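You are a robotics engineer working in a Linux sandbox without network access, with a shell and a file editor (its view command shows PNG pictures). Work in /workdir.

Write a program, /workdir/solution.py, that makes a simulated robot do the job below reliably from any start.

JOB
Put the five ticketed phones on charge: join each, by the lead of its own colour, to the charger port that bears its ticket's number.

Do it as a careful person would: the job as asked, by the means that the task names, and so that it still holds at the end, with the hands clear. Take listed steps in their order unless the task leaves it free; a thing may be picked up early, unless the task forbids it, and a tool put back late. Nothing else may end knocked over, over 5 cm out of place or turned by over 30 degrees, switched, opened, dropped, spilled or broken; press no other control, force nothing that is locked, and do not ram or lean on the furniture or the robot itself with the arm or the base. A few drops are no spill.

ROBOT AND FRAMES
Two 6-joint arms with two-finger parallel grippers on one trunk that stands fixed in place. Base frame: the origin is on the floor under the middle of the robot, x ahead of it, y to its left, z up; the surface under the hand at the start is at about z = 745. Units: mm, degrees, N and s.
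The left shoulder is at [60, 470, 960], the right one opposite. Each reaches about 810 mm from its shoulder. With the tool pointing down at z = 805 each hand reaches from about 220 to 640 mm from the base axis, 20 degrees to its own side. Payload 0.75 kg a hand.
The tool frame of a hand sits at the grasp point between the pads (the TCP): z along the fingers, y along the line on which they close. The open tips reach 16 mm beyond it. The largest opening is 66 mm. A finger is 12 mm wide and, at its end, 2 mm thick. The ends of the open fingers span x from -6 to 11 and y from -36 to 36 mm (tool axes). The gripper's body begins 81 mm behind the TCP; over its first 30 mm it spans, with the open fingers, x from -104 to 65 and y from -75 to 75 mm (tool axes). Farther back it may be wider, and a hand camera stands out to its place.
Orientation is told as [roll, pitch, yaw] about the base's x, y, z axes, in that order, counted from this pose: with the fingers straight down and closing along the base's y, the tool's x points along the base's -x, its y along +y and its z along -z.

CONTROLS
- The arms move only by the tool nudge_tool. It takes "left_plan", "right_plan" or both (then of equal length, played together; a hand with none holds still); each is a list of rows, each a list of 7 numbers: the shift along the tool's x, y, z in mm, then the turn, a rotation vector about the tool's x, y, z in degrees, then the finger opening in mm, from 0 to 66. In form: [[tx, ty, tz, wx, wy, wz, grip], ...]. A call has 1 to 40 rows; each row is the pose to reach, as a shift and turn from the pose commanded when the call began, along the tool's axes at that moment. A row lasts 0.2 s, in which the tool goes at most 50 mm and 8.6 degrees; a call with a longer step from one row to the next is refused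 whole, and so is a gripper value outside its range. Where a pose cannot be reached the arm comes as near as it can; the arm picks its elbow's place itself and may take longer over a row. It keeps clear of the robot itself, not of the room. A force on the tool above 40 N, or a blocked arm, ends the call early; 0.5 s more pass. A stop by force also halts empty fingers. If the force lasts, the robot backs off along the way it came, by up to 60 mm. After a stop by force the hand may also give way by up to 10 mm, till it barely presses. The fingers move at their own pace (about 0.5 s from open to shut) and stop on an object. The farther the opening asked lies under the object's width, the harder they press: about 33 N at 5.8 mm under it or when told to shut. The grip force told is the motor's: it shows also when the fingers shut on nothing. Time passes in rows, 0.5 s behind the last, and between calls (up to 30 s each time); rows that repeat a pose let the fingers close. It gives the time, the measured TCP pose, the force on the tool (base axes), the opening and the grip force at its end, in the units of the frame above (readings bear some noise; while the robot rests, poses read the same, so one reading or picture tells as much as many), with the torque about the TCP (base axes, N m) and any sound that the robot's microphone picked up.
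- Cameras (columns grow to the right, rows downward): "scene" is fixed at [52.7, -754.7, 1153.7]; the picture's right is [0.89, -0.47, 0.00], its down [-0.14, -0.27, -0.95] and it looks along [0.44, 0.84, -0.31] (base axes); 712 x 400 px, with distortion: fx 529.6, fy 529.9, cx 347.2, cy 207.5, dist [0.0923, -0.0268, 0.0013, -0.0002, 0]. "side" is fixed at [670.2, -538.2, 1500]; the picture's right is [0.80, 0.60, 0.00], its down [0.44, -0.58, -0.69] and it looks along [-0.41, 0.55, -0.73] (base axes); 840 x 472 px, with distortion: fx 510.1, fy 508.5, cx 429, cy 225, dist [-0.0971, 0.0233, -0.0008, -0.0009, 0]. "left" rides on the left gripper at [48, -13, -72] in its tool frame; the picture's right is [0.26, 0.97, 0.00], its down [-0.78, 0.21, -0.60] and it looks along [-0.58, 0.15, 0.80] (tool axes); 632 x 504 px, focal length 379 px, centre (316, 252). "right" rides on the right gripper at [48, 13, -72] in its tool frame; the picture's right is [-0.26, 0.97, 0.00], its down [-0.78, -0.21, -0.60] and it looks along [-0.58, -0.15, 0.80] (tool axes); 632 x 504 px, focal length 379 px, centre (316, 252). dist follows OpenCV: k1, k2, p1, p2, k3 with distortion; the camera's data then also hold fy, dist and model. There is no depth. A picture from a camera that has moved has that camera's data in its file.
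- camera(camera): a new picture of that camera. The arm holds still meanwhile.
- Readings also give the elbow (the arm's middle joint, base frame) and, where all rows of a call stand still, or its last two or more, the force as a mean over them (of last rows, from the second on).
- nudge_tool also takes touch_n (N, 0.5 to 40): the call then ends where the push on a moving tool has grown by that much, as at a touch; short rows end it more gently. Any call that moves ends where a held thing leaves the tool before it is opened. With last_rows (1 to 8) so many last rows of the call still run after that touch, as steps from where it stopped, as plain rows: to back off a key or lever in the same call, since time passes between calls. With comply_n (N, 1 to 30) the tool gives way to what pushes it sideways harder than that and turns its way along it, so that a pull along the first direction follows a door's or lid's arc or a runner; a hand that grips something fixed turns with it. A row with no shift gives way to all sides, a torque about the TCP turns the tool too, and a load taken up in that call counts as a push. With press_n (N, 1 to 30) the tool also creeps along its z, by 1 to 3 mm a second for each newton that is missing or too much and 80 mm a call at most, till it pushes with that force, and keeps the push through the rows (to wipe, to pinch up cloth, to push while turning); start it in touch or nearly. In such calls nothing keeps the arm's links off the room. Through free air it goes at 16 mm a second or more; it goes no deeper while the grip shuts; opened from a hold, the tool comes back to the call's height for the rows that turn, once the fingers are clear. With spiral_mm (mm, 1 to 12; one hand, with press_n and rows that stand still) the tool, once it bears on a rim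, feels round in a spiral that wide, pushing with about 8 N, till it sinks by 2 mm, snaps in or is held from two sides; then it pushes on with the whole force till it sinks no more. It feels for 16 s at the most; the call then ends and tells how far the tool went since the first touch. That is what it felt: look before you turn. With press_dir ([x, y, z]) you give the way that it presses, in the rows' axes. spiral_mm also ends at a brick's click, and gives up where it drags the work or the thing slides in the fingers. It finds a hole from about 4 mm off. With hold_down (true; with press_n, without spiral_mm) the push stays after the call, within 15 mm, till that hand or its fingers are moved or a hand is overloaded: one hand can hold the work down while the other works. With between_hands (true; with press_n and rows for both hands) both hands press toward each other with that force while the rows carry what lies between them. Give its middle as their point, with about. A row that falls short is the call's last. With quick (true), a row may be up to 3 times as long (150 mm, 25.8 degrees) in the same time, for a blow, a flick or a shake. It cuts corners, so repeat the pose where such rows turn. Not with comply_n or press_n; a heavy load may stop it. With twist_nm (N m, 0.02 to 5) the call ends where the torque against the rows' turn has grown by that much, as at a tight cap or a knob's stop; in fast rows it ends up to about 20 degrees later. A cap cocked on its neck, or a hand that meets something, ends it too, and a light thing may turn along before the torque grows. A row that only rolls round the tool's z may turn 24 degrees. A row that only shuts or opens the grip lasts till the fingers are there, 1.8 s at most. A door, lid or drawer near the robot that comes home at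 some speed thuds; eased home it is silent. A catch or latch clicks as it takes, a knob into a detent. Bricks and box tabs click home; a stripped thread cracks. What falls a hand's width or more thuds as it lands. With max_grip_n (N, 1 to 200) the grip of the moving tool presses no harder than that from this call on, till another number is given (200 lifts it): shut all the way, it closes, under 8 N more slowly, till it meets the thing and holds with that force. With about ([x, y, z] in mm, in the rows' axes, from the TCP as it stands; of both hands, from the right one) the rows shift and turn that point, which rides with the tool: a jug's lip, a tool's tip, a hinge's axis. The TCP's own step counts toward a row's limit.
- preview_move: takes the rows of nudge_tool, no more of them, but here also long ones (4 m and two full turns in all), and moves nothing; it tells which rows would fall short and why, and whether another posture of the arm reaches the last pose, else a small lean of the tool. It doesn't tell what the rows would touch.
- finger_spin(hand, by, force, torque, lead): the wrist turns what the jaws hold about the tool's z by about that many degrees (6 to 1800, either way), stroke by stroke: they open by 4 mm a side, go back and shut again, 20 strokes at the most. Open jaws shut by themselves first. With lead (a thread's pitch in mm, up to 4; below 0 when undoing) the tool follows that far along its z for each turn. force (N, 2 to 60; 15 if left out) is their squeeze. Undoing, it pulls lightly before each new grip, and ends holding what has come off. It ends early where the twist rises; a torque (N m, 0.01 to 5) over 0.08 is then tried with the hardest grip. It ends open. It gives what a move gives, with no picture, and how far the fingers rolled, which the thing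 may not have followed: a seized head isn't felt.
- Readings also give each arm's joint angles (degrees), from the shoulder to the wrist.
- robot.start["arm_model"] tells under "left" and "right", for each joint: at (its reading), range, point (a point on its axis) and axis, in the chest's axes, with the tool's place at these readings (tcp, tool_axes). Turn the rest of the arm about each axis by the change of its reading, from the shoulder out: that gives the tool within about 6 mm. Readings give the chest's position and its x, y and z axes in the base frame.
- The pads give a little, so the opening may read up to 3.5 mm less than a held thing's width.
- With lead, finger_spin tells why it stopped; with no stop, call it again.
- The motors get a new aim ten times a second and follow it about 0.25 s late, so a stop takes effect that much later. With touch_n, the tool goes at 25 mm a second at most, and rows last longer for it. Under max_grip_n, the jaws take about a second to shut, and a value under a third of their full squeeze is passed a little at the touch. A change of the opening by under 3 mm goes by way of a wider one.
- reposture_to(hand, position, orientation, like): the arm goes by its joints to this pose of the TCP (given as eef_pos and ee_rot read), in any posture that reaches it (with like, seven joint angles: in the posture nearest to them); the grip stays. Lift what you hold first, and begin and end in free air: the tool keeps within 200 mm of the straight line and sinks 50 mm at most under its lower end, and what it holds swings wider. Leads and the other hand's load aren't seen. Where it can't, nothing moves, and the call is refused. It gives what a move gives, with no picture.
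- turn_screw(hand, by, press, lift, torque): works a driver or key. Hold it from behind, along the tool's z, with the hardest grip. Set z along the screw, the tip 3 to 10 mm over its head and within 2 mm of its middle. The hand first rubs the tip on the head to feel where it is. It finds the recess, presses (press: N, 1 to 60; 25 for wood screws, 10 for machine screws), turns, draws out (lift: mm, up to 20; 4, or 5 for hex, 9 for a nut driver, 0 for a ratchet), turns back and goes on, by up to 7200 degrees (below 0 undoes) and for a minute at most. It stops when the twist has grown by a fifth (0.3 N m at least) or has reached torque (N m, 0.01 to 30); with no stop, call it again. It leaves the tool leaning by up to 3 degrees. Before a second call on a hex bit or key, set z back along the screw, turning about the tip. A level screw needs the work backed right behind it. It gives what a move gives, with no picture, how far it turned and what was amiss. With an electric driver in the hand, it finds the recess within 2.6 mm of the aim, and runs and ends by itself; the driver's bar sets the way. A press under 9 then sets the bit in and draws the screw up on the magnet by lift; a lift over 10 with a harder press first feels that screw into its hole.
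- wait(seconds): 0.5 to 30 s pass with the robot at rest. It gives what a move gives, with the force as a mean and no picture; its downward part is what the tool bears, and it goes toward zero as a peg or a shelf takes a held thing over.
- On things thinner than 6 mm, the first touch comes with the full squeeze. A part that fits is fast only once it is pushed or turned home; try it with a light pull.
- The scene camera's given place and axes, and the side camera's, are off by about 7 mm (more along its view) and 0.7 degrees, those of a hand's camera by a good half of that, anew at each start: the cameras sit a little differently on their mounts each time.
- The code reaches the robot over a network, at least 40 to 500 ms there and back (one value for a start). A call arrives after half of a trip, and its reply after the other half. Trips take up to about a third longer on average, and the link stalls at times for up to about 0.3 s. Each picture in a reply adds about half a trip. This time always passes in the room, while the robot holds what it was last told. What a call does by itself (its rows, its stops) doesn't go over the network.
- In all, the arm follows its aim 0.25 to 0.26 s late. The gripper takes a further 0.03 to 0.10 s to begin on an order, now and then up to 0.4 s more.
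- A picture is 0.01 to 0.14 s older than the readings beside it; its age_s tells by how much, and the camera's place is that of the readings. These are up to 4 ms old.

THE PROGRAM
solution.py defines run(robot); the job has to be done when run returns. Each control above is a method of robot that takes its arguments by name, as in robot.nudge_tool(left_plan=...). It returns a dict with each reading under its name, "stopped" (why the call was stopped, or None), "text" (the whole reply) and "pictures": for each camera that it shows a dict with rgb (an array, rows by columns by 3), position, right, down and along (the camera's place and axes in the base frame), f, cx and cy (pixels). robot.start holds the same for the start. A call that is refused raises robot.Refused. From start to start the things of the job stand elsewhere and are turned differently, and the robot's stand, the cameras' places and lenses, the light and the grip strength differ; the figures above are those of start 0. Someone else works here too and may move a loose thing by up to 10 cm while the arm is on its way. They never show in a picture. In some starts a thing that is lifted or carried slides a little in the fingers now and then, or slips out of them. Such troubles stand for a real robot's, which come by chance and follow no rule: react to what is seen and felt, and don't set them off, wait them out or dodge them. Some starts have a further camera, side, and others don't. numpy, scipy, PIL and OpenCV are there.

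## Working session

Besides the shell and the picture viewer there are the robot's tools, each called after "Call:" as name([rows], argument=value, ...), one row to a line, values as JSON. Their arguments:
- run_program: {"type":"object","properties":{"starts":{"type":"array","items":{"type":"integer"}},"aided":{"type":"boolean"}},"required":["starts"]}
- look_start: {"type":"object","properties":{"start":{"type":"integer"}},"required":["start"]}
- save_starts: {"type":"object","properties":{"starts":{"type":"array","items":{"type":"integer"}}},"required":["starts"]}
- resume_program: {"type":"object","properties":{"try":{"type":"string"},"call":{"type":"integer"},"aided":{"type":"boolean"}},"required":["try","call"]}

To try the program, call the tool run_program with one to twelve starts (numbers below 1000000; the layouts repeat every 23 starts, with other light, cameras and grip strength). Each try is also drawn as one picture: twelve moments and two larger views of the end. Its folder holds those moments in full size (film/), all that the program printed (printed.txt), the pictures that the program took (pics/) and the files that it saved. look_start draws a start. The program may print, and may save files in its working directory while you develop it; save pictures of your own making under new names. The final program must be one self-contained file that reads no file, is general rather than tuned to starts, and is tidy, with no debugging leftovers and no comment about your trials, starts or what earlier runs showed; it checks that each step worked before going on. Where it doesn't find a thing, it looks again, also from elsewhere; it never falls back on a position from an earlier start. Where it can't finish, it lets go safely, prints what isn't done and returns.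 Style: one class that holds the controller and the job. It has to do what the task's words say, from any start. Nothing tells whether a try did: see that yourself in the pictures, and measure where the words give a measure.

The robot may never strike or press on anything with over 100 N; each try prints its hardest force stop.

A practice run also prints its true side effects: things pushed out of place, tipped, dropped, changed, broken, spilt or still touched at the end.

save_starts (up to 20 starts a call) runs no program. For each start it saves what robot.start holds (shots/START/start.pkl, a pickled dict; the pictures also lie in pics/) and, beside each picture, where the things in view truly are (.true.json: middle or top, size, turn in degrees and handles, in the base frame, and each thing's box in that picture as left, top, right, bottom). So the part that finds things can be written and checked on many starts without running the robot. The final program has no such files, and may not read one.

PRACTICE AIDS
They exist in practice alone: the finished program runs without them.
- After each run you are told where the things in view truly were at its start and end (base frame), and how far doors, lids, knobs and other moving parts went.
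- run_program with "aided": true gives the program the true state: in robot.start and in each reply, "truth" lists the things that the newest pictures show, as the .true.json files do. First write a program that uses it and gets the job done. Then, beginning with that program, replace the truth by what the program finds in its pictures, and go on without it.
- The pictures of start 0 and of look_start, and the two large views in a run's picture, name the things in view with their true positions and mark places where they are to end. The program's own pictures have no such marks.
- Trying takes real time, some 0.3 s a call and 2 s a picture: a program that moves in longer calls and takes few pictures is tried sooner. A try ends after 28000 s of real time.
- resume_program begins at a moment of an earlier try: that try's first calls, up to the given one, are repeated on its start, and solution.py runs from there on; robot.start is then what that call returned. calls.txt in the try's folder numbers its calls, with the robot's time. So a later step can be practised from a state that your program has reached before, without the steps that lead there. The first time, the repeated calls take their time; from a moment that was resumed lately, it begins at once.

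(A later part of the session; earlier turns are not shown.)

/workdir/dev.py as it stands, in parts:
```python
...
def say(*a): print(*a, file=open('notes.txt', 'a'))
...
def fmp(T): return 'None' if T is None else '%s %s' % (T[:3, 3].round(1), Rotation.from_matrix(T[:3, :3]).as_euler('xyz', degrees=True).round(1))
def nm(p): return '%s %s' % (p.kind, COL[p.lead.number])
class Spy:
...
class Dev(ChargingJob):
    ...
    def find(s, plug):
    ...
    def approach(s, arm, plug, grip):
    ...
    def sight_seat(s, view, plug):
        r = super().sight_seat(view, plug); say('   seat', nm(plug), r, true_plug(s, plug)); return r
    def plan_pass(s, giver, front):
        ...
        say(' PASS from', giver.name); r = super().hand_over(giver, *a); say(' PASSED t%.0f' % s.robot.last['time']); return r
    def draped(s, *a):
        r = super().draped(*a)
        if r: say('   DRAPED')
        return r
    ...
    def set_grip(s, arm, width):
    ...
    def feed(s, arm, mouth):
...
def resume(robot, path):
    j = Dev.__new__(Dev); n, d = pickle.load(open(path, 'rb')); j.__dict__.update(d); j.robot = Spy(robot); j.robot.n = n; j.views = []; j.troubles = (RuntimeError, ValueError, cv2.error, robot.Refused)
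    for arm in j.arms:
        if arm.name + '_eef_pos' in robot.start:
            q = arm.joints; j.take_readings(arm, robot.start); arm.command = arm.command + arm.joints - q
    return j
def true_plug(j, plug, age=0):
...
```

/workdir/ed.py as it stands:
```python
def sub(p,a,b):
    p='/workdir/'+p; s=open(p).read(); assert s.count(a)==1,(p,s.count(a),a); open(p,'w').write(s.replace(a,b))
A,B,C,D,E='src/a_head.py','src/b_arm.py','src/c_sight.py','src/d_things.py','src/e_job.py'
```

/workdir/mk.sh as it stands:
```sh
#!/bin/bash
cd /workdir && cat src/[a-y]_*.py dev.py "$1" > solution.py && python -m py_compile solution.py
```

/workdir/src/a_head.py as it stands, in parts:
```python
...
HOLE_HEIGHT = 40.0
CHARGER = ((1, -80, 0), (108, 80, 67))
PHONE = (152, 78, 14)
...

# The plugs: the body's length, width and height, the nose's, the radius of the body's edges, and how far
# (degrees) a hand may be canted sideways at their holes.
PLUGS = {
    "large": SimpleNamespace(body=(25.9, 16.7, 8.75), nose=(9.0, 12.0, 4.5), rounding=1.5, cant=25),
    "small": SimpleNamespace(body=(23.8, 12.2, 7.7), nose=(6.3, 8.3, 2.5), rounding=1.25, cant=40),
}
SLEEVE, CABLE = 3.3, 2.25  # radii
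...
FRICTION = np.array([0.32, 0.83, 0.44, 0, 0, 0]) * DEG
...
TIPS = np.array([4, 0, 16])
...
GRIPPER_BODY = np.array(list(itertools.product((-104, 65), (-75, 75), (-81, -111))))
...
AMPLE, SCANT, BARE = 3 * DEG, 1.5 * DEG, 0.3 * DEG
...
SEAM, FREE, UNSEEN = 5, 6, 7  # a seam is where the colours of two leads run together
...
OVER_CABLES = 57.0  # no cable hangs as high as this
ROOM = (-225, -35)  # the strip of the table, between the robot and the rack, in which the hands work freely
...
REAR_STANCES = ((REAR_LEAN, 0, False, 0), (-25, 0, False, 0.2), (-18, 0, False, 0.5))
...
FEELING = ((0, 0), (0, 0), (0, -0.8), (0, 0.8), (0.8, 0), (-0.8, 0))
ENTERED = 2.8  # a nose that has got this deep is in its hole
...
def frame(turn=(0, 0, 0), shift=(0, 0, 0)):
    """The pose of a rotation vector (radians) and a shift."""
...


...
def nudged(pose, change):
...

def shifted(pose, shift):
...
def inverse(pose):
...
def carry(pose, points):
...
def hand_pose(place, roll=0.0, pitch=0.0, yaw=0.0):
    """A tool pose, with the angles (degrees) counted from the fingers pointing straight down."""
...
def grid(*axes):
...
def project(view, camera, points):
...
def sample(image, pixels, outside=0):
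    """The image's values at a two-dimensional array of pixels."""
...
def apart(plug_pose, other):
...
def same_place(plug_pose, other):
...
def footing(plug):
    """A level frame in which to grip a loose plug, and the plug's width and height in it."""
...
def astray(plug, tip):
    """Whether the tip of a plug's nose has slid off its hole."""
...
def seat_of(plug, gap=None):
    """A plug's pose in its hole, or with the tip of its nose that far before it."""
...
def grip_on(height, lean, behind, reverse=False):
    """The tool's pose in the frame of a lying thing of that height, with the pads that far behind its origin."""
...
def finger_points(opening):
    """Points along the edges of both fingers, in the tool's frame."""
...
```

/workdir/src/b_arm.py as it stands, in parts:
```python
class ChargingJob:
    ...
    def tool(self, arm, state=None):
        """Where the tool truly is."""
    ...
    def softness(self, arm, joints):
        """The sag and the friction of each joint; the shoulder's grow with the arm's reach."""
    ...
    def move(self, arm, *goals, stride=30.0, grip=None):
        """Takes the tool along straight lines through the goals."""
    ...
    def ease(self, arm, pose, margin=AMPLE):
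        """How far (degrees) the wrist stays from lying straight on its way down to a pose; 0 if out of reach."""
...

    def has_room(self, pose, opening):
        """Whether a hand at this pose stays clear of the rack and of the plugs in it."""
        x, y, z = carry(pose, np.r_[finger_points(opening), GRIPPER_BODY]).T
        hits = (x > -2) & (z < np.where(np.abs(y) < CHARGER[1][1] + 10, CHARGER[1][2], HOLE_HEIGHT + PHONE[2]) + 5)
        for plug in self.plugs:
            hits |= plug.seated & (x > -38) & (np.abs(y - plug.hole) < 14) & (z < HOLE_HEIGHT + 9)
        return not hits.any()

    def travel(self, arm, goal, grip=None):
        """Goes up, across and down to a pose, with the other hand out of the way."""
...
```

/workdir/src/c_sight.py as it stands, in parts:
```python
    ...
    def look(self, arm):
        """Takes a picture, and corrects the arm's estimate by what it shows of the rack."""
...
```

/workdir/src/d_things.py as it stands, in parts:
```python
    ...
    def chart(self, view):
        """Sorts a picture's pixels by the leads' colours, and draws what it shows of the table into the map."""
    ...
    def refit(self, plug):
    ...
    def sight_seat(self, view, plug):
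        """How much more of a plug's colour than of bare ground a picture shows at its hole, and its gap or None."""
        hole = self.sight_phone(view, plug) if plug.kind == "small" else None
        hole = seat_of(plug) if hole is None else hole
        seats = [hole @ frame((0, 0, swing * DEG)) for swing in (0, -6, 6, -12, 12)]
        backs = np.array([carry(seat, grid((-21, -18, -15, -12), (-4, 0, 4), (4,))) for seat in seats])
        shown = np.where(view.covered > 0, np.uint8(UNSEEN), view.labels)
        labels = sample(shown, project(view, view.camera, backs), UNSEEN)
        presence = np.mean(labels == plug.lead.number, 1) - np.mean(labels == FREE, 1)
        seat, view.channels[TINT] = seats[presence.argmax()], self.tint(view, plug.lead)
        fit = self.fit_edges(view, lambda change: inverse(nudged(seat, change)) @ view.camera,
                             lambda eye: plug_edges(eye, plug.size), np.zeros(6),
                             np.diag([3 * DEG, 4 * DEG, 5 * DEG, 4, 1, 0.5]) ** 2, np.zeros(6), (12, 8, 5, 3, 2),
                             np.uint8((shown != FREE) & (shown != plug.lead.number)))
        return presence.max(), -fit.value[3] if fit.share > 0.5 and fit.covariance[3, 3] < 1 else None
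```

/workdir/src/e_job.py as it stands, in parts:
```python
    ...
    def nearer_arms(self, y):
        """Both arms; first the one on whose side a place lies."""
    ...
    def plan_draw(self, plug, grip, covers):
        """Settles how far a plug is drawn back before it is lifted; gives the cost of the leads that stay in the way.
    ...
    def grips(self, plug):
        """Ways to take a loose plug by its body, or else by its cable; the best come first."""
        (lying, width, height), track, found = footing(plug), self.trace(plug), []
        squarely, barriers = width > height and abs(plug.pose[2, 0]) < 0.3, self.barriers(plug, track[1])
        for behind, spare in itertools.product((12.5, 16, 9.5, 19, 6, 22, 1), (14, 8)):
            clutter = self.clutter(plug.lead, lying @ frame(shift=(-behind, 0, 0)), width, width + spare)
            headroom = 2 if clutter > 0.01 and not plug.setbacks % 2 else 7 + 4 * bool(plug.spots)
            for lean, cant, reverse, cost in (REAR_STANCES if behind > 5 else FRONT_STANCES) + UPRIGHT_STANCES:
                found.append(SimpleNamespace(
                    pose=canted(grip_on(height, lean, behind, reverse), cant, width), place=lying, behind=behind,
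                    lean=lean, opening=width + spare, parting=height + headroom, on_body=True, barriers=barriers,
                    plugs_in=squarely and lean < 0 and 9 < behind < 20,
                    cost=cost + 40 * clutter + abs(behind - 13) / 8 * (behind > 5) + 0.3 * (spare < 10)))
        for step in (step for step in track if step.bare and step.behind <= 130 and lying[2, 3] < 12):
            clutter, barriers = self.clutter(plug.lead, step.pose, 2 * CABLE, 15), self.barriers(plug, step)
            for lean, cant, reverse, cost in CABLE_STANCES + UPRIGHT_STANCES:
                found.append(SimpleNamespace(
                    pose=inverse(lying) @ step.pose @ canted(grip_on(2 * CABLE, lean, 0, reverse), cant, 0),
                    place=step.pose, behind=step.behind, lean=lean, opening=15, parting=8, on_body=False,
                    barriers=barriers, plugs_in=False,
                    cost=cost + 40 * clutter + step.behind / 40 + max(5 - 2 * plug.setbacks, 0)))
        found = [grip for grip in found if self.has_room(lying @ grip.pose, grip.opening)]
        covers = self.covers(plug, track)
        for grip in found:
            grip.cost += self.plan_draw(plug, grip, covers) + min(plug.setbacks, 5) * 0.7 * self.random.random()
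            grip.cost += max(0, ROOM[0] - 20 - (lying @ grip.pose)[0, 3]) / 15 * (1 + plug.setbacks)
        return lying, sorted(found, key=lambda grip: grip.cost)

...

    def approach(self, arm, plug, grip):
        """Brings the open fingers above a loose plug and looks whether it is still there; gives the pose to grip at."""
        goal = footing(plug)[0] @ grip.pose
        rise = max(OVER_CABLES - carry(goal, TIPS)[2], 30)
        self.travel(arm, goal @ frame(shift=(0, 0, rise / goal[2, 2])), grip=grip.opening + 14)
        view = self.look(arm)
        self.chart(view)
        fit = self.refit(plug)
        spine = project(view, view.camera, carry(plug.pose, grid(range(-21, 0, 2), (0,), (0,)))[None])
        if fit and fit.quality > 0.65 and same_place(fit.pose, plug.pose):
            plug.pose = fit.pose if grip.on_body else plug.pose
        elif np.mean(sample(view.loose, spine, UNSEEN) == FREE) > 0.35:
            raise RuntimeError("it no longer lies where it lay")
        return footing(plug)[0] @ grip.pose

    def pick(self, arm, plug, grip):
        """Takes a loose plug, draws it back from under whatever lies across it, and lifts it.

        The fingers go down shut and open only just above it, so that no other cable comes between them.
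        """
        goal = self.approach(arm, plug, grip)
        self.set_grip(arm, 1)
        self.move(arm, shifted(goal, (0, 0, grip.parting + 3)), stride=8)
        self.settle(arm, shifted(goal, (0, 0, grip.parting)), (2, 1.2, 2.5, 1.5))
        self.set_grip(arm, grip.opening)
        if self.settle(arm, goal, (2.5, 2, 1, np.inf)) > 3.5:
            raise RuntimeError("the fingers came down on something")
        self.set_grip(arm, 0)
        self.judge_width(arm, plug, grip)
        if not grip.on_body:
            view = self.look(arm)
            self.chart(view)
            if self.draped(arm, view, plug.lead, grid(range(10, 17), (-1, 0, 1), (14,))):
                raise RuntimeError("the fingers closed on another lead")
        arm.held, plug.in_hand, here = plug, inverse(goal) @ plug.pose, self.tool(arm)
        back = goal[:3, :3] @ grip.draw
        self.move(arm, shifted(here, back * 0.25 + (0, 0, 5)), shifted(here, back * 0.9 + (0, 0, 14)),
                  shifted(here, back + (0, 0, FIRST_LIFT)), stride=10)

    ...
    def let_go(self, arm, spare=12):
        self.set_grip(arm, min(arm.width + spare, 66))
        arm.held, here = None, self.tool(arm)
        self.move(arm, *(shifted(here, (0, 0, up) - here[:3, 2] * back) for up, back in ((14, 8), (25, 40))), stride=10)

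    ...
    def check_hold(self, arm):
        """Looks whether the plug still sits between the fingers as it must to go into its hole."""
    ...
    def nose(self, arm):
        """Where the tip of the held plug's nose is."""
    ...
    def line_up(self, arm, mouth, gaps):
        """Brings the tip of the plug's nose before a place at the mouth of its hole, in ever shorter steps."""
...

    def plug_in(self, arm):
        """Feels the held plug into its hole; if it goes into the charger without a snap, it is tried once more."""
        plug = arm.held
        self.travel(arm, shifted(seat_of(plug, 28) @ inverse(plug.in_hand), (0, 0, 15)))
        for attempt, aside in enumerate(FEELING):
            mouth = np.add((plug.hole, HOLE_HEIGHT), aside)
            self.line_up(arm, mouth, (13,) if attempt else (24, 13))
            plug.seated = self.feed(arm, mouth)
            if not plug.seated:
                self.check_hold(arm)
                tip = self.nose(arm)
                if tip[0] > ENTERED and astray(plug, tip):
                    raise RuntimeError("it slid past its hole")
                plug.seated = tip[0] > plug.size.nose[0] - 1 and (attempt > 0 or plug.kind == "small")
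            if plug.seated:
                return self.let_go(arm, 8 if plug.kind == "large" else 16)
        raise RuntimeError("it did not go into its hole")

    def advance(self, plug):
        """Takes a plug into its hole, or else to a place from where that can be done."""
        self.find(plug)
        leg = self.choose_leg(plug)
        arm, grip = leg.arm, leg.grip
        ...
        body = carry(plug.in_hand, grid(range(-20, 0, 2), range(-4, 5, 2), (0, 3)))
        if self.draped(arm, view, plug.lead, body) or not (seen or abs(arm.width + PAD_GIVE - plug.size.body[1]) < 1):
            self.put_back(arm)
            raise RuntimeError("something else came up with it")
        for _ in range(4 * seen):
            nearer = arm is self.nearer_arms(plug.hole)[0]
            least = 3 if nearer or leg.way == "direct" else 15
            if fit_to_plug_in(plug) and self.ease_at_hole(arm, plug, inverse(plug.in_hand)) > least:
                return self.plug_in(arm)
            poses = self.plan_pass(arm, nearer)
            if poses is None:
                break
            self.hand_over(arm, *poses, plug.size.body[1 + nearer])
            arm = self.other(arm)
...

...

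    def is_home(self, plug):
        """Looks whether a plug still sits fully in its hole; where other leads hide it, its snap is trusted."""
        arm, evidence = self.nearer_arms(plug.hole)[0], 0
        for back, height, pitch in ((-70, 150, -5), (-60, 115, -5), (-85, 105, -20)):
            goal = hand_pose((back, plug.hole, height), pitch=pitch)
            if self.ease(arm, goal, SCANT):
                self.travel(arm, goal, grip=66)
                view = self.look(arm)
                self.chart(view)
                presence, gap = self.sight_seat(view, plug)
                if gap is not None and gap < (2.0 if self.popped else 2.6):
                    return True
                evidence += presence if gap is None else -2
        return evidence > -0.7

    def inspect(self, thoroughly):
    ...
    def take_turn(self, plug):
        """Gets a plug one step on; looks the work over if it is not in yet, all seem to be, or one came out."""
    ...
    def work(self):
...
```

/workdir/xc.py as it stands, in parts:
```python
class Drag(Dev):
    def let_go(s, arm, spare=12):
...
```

```bash
cd /workdir && grep -n "INSPECTED" runs/024_start29/notes.txt; n=$(grep -n "INSPECTED" runs/024_start29/notes.txt | head -1 | cut -d: -f1); tail -n +$n runs/024_start29/notes.txt | grep "found\| leg\|approach\|settled\|SETBACK\|STOPPED\| grip \|TRIED\|spot\|covers\|^CK" | cut -c1-210 | head -110
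```

```text
225:INSPECTED ['large purple', 'small purple', 'large green', 'small green', 'large blue', 'small blue', 'large yellow', 'small yellow', 'large red']
1309:INSPECTED []
TRIED small red True t244
CK 140 t244 ADVANCE large red
 found large red [-11.2 133.1   6.8] [ -0.3  -1.4 -65.2] TRUE [-10.4 133.9   7. ] yaw -57.0 tilt 72 z[-3. 17.]
   covers []
 leg left laid down cost 9.9 grip 5.9 [-18.   -4.8  14.6] [20.  0.  0.] 30.729033875429913 behind 22 draw 25 body cpu 0.2
   covers []
 leg left laid down cost 8.9 grip 4.9 [-12.   -4.8  14.6] [20.  0.  0.] 24.729033875429913 behind 16 draw 25 body cpu 0.4
 spot [-85. 110.   0.] [  0.   0. -60.] cpu 0.0
   approach [ -9.2 131.9   4.9] [ -0.   -1.4 -65.2] TRUE [-10.4 133.9   7. ] yaw -57.0 tilt 72 z[-3. 17.] goal [-18.6 140.8  19. ] [ 20.    0.  -65.2]
 grip 1 -> 0.0 26.1 F [0.1 0.1 1.1]
   settled 0.6 above
 grip 24.729033875429913 -> 24.8 0.1 F [-4.8  0.   1. ]
   settled 14.0 above
SETBACK large red RuntimeError('the fingers came down on something')
 grip 31.8 -> 30.3 0.0 F [-24.6   8.4  22.8]
CK 160 t284 PHONES
TRIED large red False t287
CK 162 t287 ADVANCE large red
 found large red [-10.8 133.1   5.6] [  0.4   2.9 -64.3] TRUE [-10.4 133.9   7. ] yaw -57.0 tilt 72 z[-3. 17.]
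   covers []
 leg left laid down cost 9.9 grip 5.9 [-18.   -4.8  14.6] [20.  0.  0.] 30.740856394202474 behind 22 draw 25 body cpu 0.2
   covers [(160, 8, 17), (165, 8, 26), (170, 11, 38)]
 leg left laid down cost 9.2 grip 5.2 [-15.   -4.8  14.6] [20.  0.  0.] 24.740856394202474 behind 19 draw 25 body cpu 0.7
   covers []
 leg left laid down cost 9.2 grip 5.2 [-12.   -4.8  14.6] [20.  0.  0.] 24.740856394202474 behind 16 draw 25 body cpu 0.5
 spot [-85. 110.   0.] [  0.   0. -60.] cpu 0.1
   approach [ -9.7 132.3   4.6] [  0.   -0.6 -66.3] TRUE [-10.4 133.9   7. ] yaw -57.0 tilt 72 z[-3. 17.] goal [-18.9 141.3  19. ] [ 20.    0.  -66.3]
 grip 1 -> 0.0 25.8 F [-0.3 -0.2  1.1]
   settled 1.0 above
 grip 24.740856394202474 -> 25.0 0.0 F [-2.2  1.3  0. ]
   settled 14.3 above
SETBACK large red RuntimeError('the fingers came down on something')
 grip 32.6 -> 31.1 0.1 F [-20.    8.5  20.5]
CK 182 t327 PHONES
TRIED large red False t329
CK 184 t329 ADVANCE large red
 found large red [-10.2 134.2   3.9] [  0.9  13.8 -59.1] TRUE [-10.4 133.9   7. ] yaw -57.0 tilt 72 z[-3. 17.]
   covers [(115, 12, 24), (120, 9, 27), (125, 9, 27), (130, 9, 24), (135, 9, 21), (140, 9, 12)]
 leg left direct cost 4.6 grip 3.4 [-20.9   0.   16.4] [  0. -33.   0.] 24.784720195730394 behind 16 draw 0 body cpu 0.2
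   covers [(160, 9, 24), (165, 9, 27), (170, 12, 39)]
 leg left direct cost 3.1 grip 2.1 [-18.5   0.   16.4] [  0. -25.   0.] 24.784720195730394 behind 16 draw 10 body cpu 0.4
   approach [-10.6 134.3   4.4] [ -0.4  17.7 -57.5] TRUE [-10.4 133.9   7. ] yaw -57.0 tilt 72 z[-3. 17.] goal [-20.3 149.5  22.5] [  0.  -25.  -57.5]
 grip 1 -> 0.1 25.7 F [-0.1  0.1  0.8]
   settled -0.3 above
 grip 24.784720195730394 -> 23.3 0.1 F [-13.1   4.9  10.3]
   settled 9.5 above
SETBACK large red RuntimeError('the fingers came down on something')
    STOPPED 198 stopped in row 1 (left hand): the force on the tool passed its limit at 43 N (the readings are from after the stop); the commanded pose is now the measured one
CK 199 t359 PHONES
TRIED large red False t361
CK 201 t361 ADVANCE large red
 found large red [ -9.4 132.6   7. ] [  0.3  -6.3 -71.9] TRUE [ -8.8 133.7   7. ] yaw -60.0 tilt 72 z[-3. 17.]
   covers []
 leg left laid down cost 10.5 grip 6.5 [-37.1  -3.2  11.6] [ 20.    0.  -12.7] 15 behind 40 draw 15 CABLE cpu 0.2
   covers [(160, 7, 13), (165, 10, 31), (170, 10, 37)]
 leg left laid down cost 9.7 grip 5.7 [-36.8  -5.   11.6] [20.   0.  -6.4] 15 behind 40 draw 15 CABLE cpu 0.3
   covers []
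 leg left laid down cost 9.8 grip 5.8 [-30.3  -5.8  11.6] [20.   0.   9.5] 15 behind 35 draw 50 CABLE cpu 0.4
   approach [ -9.4 132.6   7. ] [  0.3  -6.3 -71.9] TRUE [ -8.8 133.7   7. ] yaw -60.0 tilt 72 z[-3. 17.] goal [-24.3 159.5  16. ] [ 20.    0.  -62.4]
 grip 1 -> 0.0 25.7 F [0.1 0.2 0.5]
   settled -0.5 above
 grip 15 -> 15.2 0.1 F [-1.4  1.   1.2]
   settled 5.6 above
SETBACK large red RuntimeError('the fingers came down on something')
 grip 23.1 -> 21.3 0.1 F [-5.8  2.9  8.9]
CK 219 t396 PHONES
TRIED large red False t399
CK 221 t399 ADVANCE large red
 found large red [-16.  125.7   6.6] [  0.   -1.4 -72.4] TRUE [-15.3 126.4   7. ] yaw -64.0 tilt 72 z[-3. 16.]
   covers []
 leg left laid down cost 9.8 grip 5.8 [-8.5 -4.8 14.7] [20.  0.  0.] 30.701280122720654 behind 12.5 draw 25 body cpu 0.3
   covers [(170, 8, 29)]
 leg left laid down cost 9.0 grip 5.0 [-8.5 -4.8 14.7] [20.  0.  0.] 24.701280122720654 behind 12.5 draw 25 body cpu 0.6
 spot [-85. 110.   0.] [  0.   0. -60.] cpu 0.1
   approach [-17.  126.2  10.4] [  0.  -15.4 -76.4] TRUE [-15.3 126.4   7. ] yaw -64.0 tilt 72 z[-3. 16.] goal [-23.6 132.9  19.8] [ 20.    0.  -76.4]
 grip 1 -> 0.1 25.8 F [-0.1 -0.4  0.4]
   settled 1.4 above
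 grip 24.701280122720654 -> 25.1 0.1 F [-1.2  0.5  0.5]
   settled 8.0 above
SETBACK large red RuntimeError('the fingers came down on something')
 grip 32.3 -> 31.4 0.1 F [-11.5   6.1  11. ]
CK 239 t435 PHONES
TRIED large red False t438
CK 241 t438 ADVANCE large red
 found large red [-24.1 122.7  12.1] [ 91.1  -5.7 -54. ] TRUE [-33.4 122.5   9. ] yaw 230.0 tilt 90 z[ 0. 17.]
   covers [(110, 13, 16), (115, 13, 16), (135, 43, 43), (140, 37, 40), (145, 31, 37), (150, 22, 22), (155, 13, 19), (160, 13, 13)]
 leg left passed cost 7.1 grip 4.1 [-18.2   0.   12.1] [  0. -18.   0.] 23.004286393093857 behind 19 draw 25 body cpu 0.4
   covers [(110, 13, 34), (115, 16, 31), (120, 13, 13), (150, 37, 37), (155, 28, 31), (160, 16, 25), (165, 13, 16)]
 leg left passed cost 6.5 grip 2.9 [-24.3   0.   12.5] [  0. -33.   0.] 23.004286393093857 behind 22 draw 25 body cpu 0.5
   approach [-23.8 124.    9.8] [ 91.3  -0.8 -51.6] TRUE [-33.4 122.5   9. ] yaw 230.0 tilt 90 z[ 0. 17.] goal [-38.9 143.1  20.9] [  0.  -33.  -51.6]
 grip 1 -> 0.0 26.3 F [-0.2  0.6 -0.4]
   settled 0.2 above
 grip 23.004286393093857 -> 23.1 0.2 F [-1.3  1.5  0.3]
   settled -0.4 above
 grip 0 -> 7.7 33.1 F [-1.3  0.6  0.7]
   settled -1.2 above
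   settled 0.7 above
 grip 0 -> 8.1 33.1 F [-2.7 -2.3  2.3]
 grip 18.0 -> 17.7 0.1 F [0.8 0.5 1.1]
   settled -1.6 above
   settled -0.3 above
 grip 0 -> 16.1 32.8 F [-0.6  3.4  0.5]
 grip 17.8 -> 17.8 0.1 F [-2.5 -1.7  0.6]
 grip 24.1 -> 23.7 0.1 F [ 2.6 -3.4 -1.8]
TRIED large red True t563
CK 311 t563 ADVANCE small purple
 found small purple [ -87.5 -223.4    3. ] [ 0.1  0.4 -2.3] TRUE [ -88.3 -223.5    4. ] yaw -3.0 tilt 90 z[0. 8.]
   covers []
 leg right direct cost 0.1 grip 0.1 [-17.8   0.   17. ] [  0. -33.   0.] 26.211869388684534 behind 12.5 draw 25 body cpu 0.4
   approach [ -86.9 -223.4    3.4] [ 0.5  0.1 -2.6] TRUE [ -88.3 -223.5    4. ] yaw -3.0 tilt 90 z[0. 8.] goal [-104.7 -222.6   20.8] [  0.  -33.   -2.6]
```

```bash
cd /workdir && cat > tmp/edit25.py <<'EOF'
import sys; sys.path.insert(0,'/workdir')
from ed import *
sub(B,'''    def has_room(self, pose, opening):
        """Whether a hand at this pose stays clear of the rack and of the plugs in it."""
        x, y, z = carry(pose, np.r_[finger_points(opening), GRIPPER_BODY]).T
        hits = (x > -2) & (z < np.where(np.abs(y) < CHARGER[1][1] + 10, CHARGER[1][2], HOLE_HEIGHT + PHONE[2]) + 5)
''','''    def has_room(self, pose, opening, margin=2):
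        """Whether a hand at this pose stays clear of the rack, by that margin, and of the plugs in it."""
        x, y, z = carry(pose, np.r_[finger_points(opening), GRIPPER_BODY]).T
        top = np.where(np.abs(y) < CHARGER[1][1] + 10, CHARGER[1][2], HOLE_HEIGHT + PHONE[2])
        hits = (x > -margin) & (z < top + 5)
''')
sub(D,'''        """How much more of a plug's colour than of bare ground a picture shows at its hole, and its gap or None."""
''','''        """What a picture shows of a plug at its hole.

        That is: how much more of its colour than of bare ground, whether its outline is clear, its pose, and its gap.
        """
''')
sub(D,'''        return presence.max(), -fit.value[3] if fit.share > 0.5 and fit.covariance[3, 3] < 1 else None
''','''        return SimpleNamespace(presence=presence.max(), clear=fit.share > 0.5 and fit.covariance[3, 3] < 1,
                               pose=nudged(seat, fit.value), gap=-fit.value[3])
''')
sub(E,'''            grip.cost += self.plan_draw(plug, grip, covers) + min(plug.setbacks, 5) * 0.7 * self.random.random()
            grip.cost += max(0, ROOM[0] - 20 - (lying @ grip.pose)[0, 3]) / 15 * (1 + plug.setbacks)
''','''            pose = lying @ grip.pose
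            cramped = sum(not self.has_room(pose, grip.opening, margin) for margin in (5, 8))
            grip.cost += self.plan_draw(plug, grip, covers) + min(plug.setbacks, 5) * 0.7 * self.random.random()
            grip.cost += (max(0, ROOM[0] - 20 - pose[0, 3]) / 15 + 4 * cramped) * (1 + plug.setbacks)
''')
sub(E,'''    def approach(self, arm, plug, grip):
        """Brings the open fingers above a loose plug and looks whether it is still there; gives the pose to grip at."""
        goal = footing(plug)[0] @ grip.pose
        rise = max(OVER_CABLES - carry(goal, TIPS)[2], 30)
        self.travel(arm, goal @ frame(shift=(0, 0, rise / goal[2, 2])), grip=grip.opening + 14)
        view = self.look(arm)
        self.chart(view)
        fit = self.refit(plug)
        spine = project(view, view.camera, carry(plug.pose, grid(range(-21, 0, 2), (0,), (0,)))[None])
        if fit and fit.quality > 0.65 and same_place(fit.pose, plug.pose):
            plug.pose = fit.pose if grip.on_body else plug.pose
        elif np.mean(sample(view.loose, spine, UNSEEN) == FREE) > 0.35:
            raise RuntimeError("it no longer lies where it lay")
        return footing(plug)[0] @ grip.pose

    def pick(self, arm, plug, grip):
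        """Takes a loose plug, draws it back from under whatever lies across it, and lifts it.

        The fingers go down shut and open only just above it, so that no other cable comes between them.
        """
        goal = self.approach(arm, plug, grip)
        self.set_grip(arm, 1)
''','''    def approach(self, arm, plug, grip):
        """Brings the open fingers above a plug and looks whether it is still there; gives the pose to grip at."""
        goal = footing(plug)[0] @ grip.pose
        rise = max(OVER_CABLES - carry(goal, TIPS)[2], 30)
        self.travel(arm, goal @ frame(shift=(0, 0, rise / goal[2, 2])), grip=grip.opening + 14)
        view = self.look(arm)
        self.chart(view)
        fit = plug.seen and self.refit(plug)
        spine = project(view, view.camera, carry(plug.pose, grid(range(-21, 0, 2), (0,), (0,)))[None])
        if fit and fit.quality > 0.65 and same_place(fit.pose, plug.pose):
            plug.pose = fit.pose if grip.on_body else plug.pose
        elif np.mean(sample(view.loose, spine, UNSEEN) == FREE) > 0.35:
            raise RuntimeError("it no longer lies where it lay")
        return footing(plug)[0] @ grip.pose

    def grasp(self, arm, plug, grip):
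        """Takes hold of a plug.

        The fingers go down shut and open only just above it, so that no other cable comes between them.
        """
        goal = self.approach(arm, plug, grip)
        self.set_grip(arm, 1)
''')
sub(E,'''        arm.held, plug.in_hand, here = plug, inverse(goal) @ plug.pose, self.tool(arm)
        back = goal[:3, :3] @ grip.draw
''','''        arm.held, plug.in_hand = plug, inverse(goal) @ plug.pose

    def pick(self, arm, plug, grip):
        """Takes a loose plug, draws it back from under whatever lies across it, and lifts it."""
        self.grasp(arm, plug, grip)
        here, back = self.tool(arm), (footing(plug)[0] @ grip.pose)[:3, :3] @ grip.draw
''')
sub(E,'''        self.set_grip(arm, min(arm.width + spare, 66))
        arm.held, here = None, self.tool(arm)
''','''        """Opens the fingers by that much if they are shut, and draws them up and back."""
        if arm.grip == 0:
            self.set_grip(arm, min(arm.width + spare, 66))
        arm.held, here = None, self.tool(arm)
''')
sub(E,'''    def plug_in(self, arm):
        """Feels the held plug into its hole; if it goes into the charger without a snap, it is tried once more."""
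        plug = arm.held
        self.travel(arm, shifted(seat_of(plug, 28) @ inverse(plug.in_hand), (0, 0, 15)))
        for attempt, aside in enumerate(FEELING):
            mouth = np.add((plug.hole, HOLE_HEIGHT), aside)
            self.line_up(arm, mouth, (13,) if attempt else (24, 13))
            plug.seated = self.feed(arm, mouth)
            if not plug.seated:
                self.check_hold(arm)
                tip = self.nose(arm)
                if tip[0] > ENTERED and astray(plug, tip):
                    raise RuntimeError("it slid past its hole")
                plug.seated = tip[0] > plug.size.nose[0] - 1 and (attempt > 0 or plug.kind == "small")
            if plug.seated:
                return self.let_go(arm, 8 if plug.kind == "large" else 16)
        raise RuntimeError("it did not go into its hole")

    def advance(self, plug):
        """Takes a plug into its hole, or else to a place from where that can be done."""
        self.find(plug)
''','''    def push_in(self, arm, mouth, must_snap):
        """Feeds the held plug into its hole, and lets it go if it is heard to snap in or else seen to be home."""
        plug = arm.held
        plug.seated = self.feed(arm, mouth)
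        if not plug.seated:
            self.check_hold(arm)
            tip = self.nose(arm)
            if tip[0] > ENTERED and astray(plug, tip):
                raise RuntimeError("it slid past its hole")
            plug.seated = tip[0] > plug.size.nose[0] - 1 and not must_snap
        if plug.seated:
            self.let_go(arm, plug.size.elbow_room)

    def plug_in(self, arm):
        """Feels the held plug into its hole; if it goes into the charger without a snap, it is tried once more."""
        plug = arm.held
        for attempt, aside in enumerate(FEELING):
            mouth = np.add((plug.hole, HOLE_HEIGHT), aside)
            self.line_up(arm, mouth, (24, 13) if self.nose(arm)[0] < -13 else (13,))
            self.push_in(arm, mouth, must_snap=not attempt and plug.kind == "large")
            if plug.seated:
                return
        raise RuntimeError("it did not go into its hole")

    def press_home(self, plug):
        """Takes hold of a plug that stands out of its hole, sets it straight and pushes it in."""
        lying, width, height = footing(plug)
        for arm, (lean, *_) in itertools.product(self.nearer_arms(plug.hole), REAR_STANCES):
            grip = SimpleNamespace(pose=grip_on(height, lean, 15), opening=width + plug.size.elbow_room,
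                                   parting=height + 5, on_body=True)
            if self.ease(arm, lying @ grip.pose, SCANT) > 8:
                break
        else:
            raise RuntimeError("no hand reaches it")
        self.grasp(arm, plug, grip)
        self.check_hold(arm)
        self.move(arm, seat_of(plug, -self.nose(arm)[0]) @ inverse(plug.in_hand))
        self.push_in(arm, np.array([plug.hole, HOLE_HEIGHT]), must_snap=False)
        if not plug.seated:
            self.plug_in(arm)
        plug.ways.append("pressed")

    def advance(self, plug):
        """Takes a plug into its hole, or else to a place from where that can be done."""
        if self.hangs_in_hole(plug):
            return self.press_home(plug)
        self.find(plug)
''')
sub(E,'''                return self.plug_in(arm)
            poses = self.plan_pass''','''                self.travel(arm, shifted(seat_of(plug, 28) @ inverse(plug.in_hand), (0, 0, 15)))
                return self.plug_in(arm)
            poses = self.plan_pass''')
sub(E,'''    def is_home(self, plug):
        """Looks whether a plug still sits fully in its hole; where other leads hide it, its snap is trusted."""
        arm, evidence = self.nearer_arms(plug.hole)[0], 0
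        for back, height, pitch in ((-70, 150, -5), (-60, 115, -5), (-85, 105, -20)):
            goal = hand_pose((back, plug.hole, height), pitch=pitch)
            if self.ease(arm, goal, SCANT):
                self.travel(arm, goal, grip=66)
                view = self.look(arm)
                self.chart(view)
                presence, gap = self.sight_seat(view, plug)
                if gap is not None and gap < (2.0 if self.popped else 2.6):
                    return True
                evidence += presence if gap is None else -2
        return evidence > -0.7
''','''    def looks_at_hole(self, plug):
        """Looks at a plug's hole from one place after another, and yields what each picture shows of the plug."""
        arm = self.nearer_arms(plug.hole)[0]
        for back, height, pitch in ((-70, 150, -5), (-60, 115, -5), (-85, 105, -20)):
            goal = hand_pose((back, plug.hole, height), pitch=pitch)
            if self.ease(arm, goal, SCANT):
                self.travel(arm, goal, grip=66)
                view = self.look(arm)
                self.chart(view)
                yield self.sight_seat(view, plug)

    def hangs_in_hole(self, plug):
        """Looks whether a plug that was last near its hole has its nose in it, and if so notes its pose."""
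        for seat in self.looks_at_hole(plug) if apart(plug.pose, seat_of(plug)) < 55 else ():
            if seat.presence < -0.5:
                break
            if seat.clear and seat.gap < plug.size.nose[0]:
                plug.pose, plug.seen = seat.pose, False
                return True
        return False

    def is_home(self, plug):
        """Looks whether a plug still sits fully in its hole; where other leads hide it, its snap is trusted.

        A taut lead holds even a latched plug a little way out. That is borne if no pop was heard, and the more
        readily, the more often the plug has been pressed home.
        """
        bearable, evidence = (2.0 if self.popped else 3.0) + 0.7 * plug.ways.count("pressed"), 0
        for seat in self.looks_at_hole(plug):
            if seat.clear and seat.gap < bearable:
                return True
            evidence += -3 if seat.clear else seat.presence
        return evidence > -0.7
''')
sub(A,'''# The plugs: the body's length, width and height, the nose's, the radius of the body's edges, and how far
# (degrees) a hand may be canted sideways at their holes.
PLUGS = {
    "large": SimpleNamespace(body=(25.9, 16.7, 8.75), nose=(9.0, 12.0, 4.5), rounding=1.5, cant=25),
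    "small": SimpleNamespace(body=(23.8, 12.2, 7.7), nose=(6.3, 8.3, 2.5), rounding=1.25, cant=40),
''','''# The plugs: the body's length, width and height, the nose's, the radius of the body's edges, and how far a hand
# at their holes may be canted sideways (degrees) and opened beyond their width.
PLUGS = {
    "large": SimpleNamespace(body=(25.9, 16.7, 8.75), nose=(9.0, 12.0, 4.5), rounding=1.5, cant=25, spare=8),
    "small": SimpleNamespace(body=(23.8, 12.2, 7.7), nose=(6.3, 8.3, 2.5), rounding=1.25, cant=40, spare=16),
''')
s=open('/workdir/'+E).read().replace('plug.size.elbow_room','plug.size.spare'); open('/workdir/'+E,'w').write(s)
sub('dev.py',"say('   seat', nm(plug), r, true_plug(s, plug))","say('   seat', nm(plug), (float(r.presence), float(r.gap) if r.clear else None), fmp(r.pose), true_plug(s, plug))")
sub('dev.py',"j.troubles = (RuntimeError, ValueError, cv2.error, robot.Refused)","j.troubles = (RuntimeError, ValueError, IndexError, cv2.error, robot.Refused)")
sub('dev.py',"    def draped(s, *a):","    def press_home(s, plug):\n        say(' PRESS', nm(plug), fmp(plug.pose)); super().press_home(plug)\n    def draped(s, *a):")
EOF
python tmp/edit25.py && cat xa.py xb.py xc.py
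```

```text
def run(robot):
    Dev.limit = 2200
    try: Dev(Spy(robot)).work()
    except TimeoutError: say('TIMEOUT')
    except Exception: say(traceback.format_exc()); raise
    say('END')
MOST_SETBACKS = 1
class Quick(Dev):
    limit = 420; peek = True
    def look_down(s, place, arms):
        s.tries = getattr(s, 'tries', 0) + 1
        if s.tries > 3: raise RuntimeError('not found quickly')
        return super().look_down(place, arms)
    def advance(s, *a): s.tries = 0; return super().advance(*a)
    def inspect(s): raise TimeoutError
def run(robot):
    try: Quick(Spy(robot)).work()
    except TimeoutError: pass
    except Exception: say(traceback.format_exc()); raise
    say('END')
class Drag(Dev):
    def let_go(s, arm, spare=12):
        p = arm.held
        if p and p.seated and p.kind == 'small' and s.drags:
            d = s.drags.pop(0); here = s.tool(arm); say('DRAG', d)
            s.move(arm, shifted(here, (-d, 0, 0)), *([shifted(here, (-d, 0, -25))] if d > 76 else []), stride=5)
        super().let_go(arm, spare)
def run(robot):
    j = Drag(Spy(robot)); k = int(abs(robot.start['left_eef_pos'][0]) * 10) % 4
    j.drags = [(90, 120, 140, 105)[k], (40, 130, 65, 85)[k]]
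    try:
        j.survey(); order = [p for p in j.working_order() if p.kind == 'small']
        order = [p for p in order if COL[p.lead.number] in ('green', 'red')]
        for p in order:
            for _ in range(3):
                if not p.seated: j.take_turn(p)
            if p.seated: j.succeeds('looking', j.restore_phone, p); say('HOME', j.is_home(p))
    except Exception: say(traceback.format_exc()); raise
    say('END')
```

```bash
cd /workdir && grep -l "resume(" x*.py; cat > xh.py <<'EOF'
class Enough(Exception): pass
class Half(Dev):
    stop_at = None
    def send(s, arm, commands):
        super().send(arm, commands)
        if s.feeding and s.stop_at is not None and s.nose(arm)[0] > s.stop_at:
            s.stop_at = None; raise Enough
    def plug_in(s, arm):
        p = arm.held
        if getattr(p, 'halved', False): return super().plug_in(arm)
        p.halved = True; s.stop_at = s.random.uniform(2.5, 4.5) if p.kind == 'large' else s.random.uniform(1.8, 2.8)
        try: return super().plug_in(arm)
        except Enough: pass
        finally: s.stop_at = None
        say(' HALF', nm(p), s.nose(arm), 'snapped', s.snapped)
        slack = np.r_[(arm.joints + s.softness(arm, arm.joints)[0])[:3], arm.command[3:]]
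        s.send(arm, [slack]); s.let_go(arm, p.size.spare)
        p.seated = s.popped = True
        say(' HALF HOME', s.is_home(p))
        p.seated, p.seen, p.pose, s.popped = False, False, frame(shift=(-50, p.hole, 0)), False
    def inspect(s, th):
        if th: super().inspect(th)
def run(robot):
    try:
        if robot.start['time'] > 100:
            j = resume(robot, '/workdir/runs/024_start42/ck0717.pkl')
            for arm in j.arms: arm.friction = getattr(arm, 'friction', FRICTION)
            for p in j.plugs: p.size = PLUGS[p.kind]
            for _ in range(3):
                for p in j.plugs:
                    if not p.seated: j.take_turn(p)
        else:
            Dev.limit = 1000
            Half(Spy(robot)).work()
    except TimeoutError: say('TIMEOUT')
    except Exception: say(traceback.format_exc()); raise
    say('END')
EOF
./mk.sh xh.py && sed -n 715,719p runs/024_start42/calls.txt
```

```text
x3.py
715 1182.0 s camera
716 1184.4 s nudge_tool
717 1184.5 s camera
718 1187.5 s nudge_tool
719 1187.7 s camera
```

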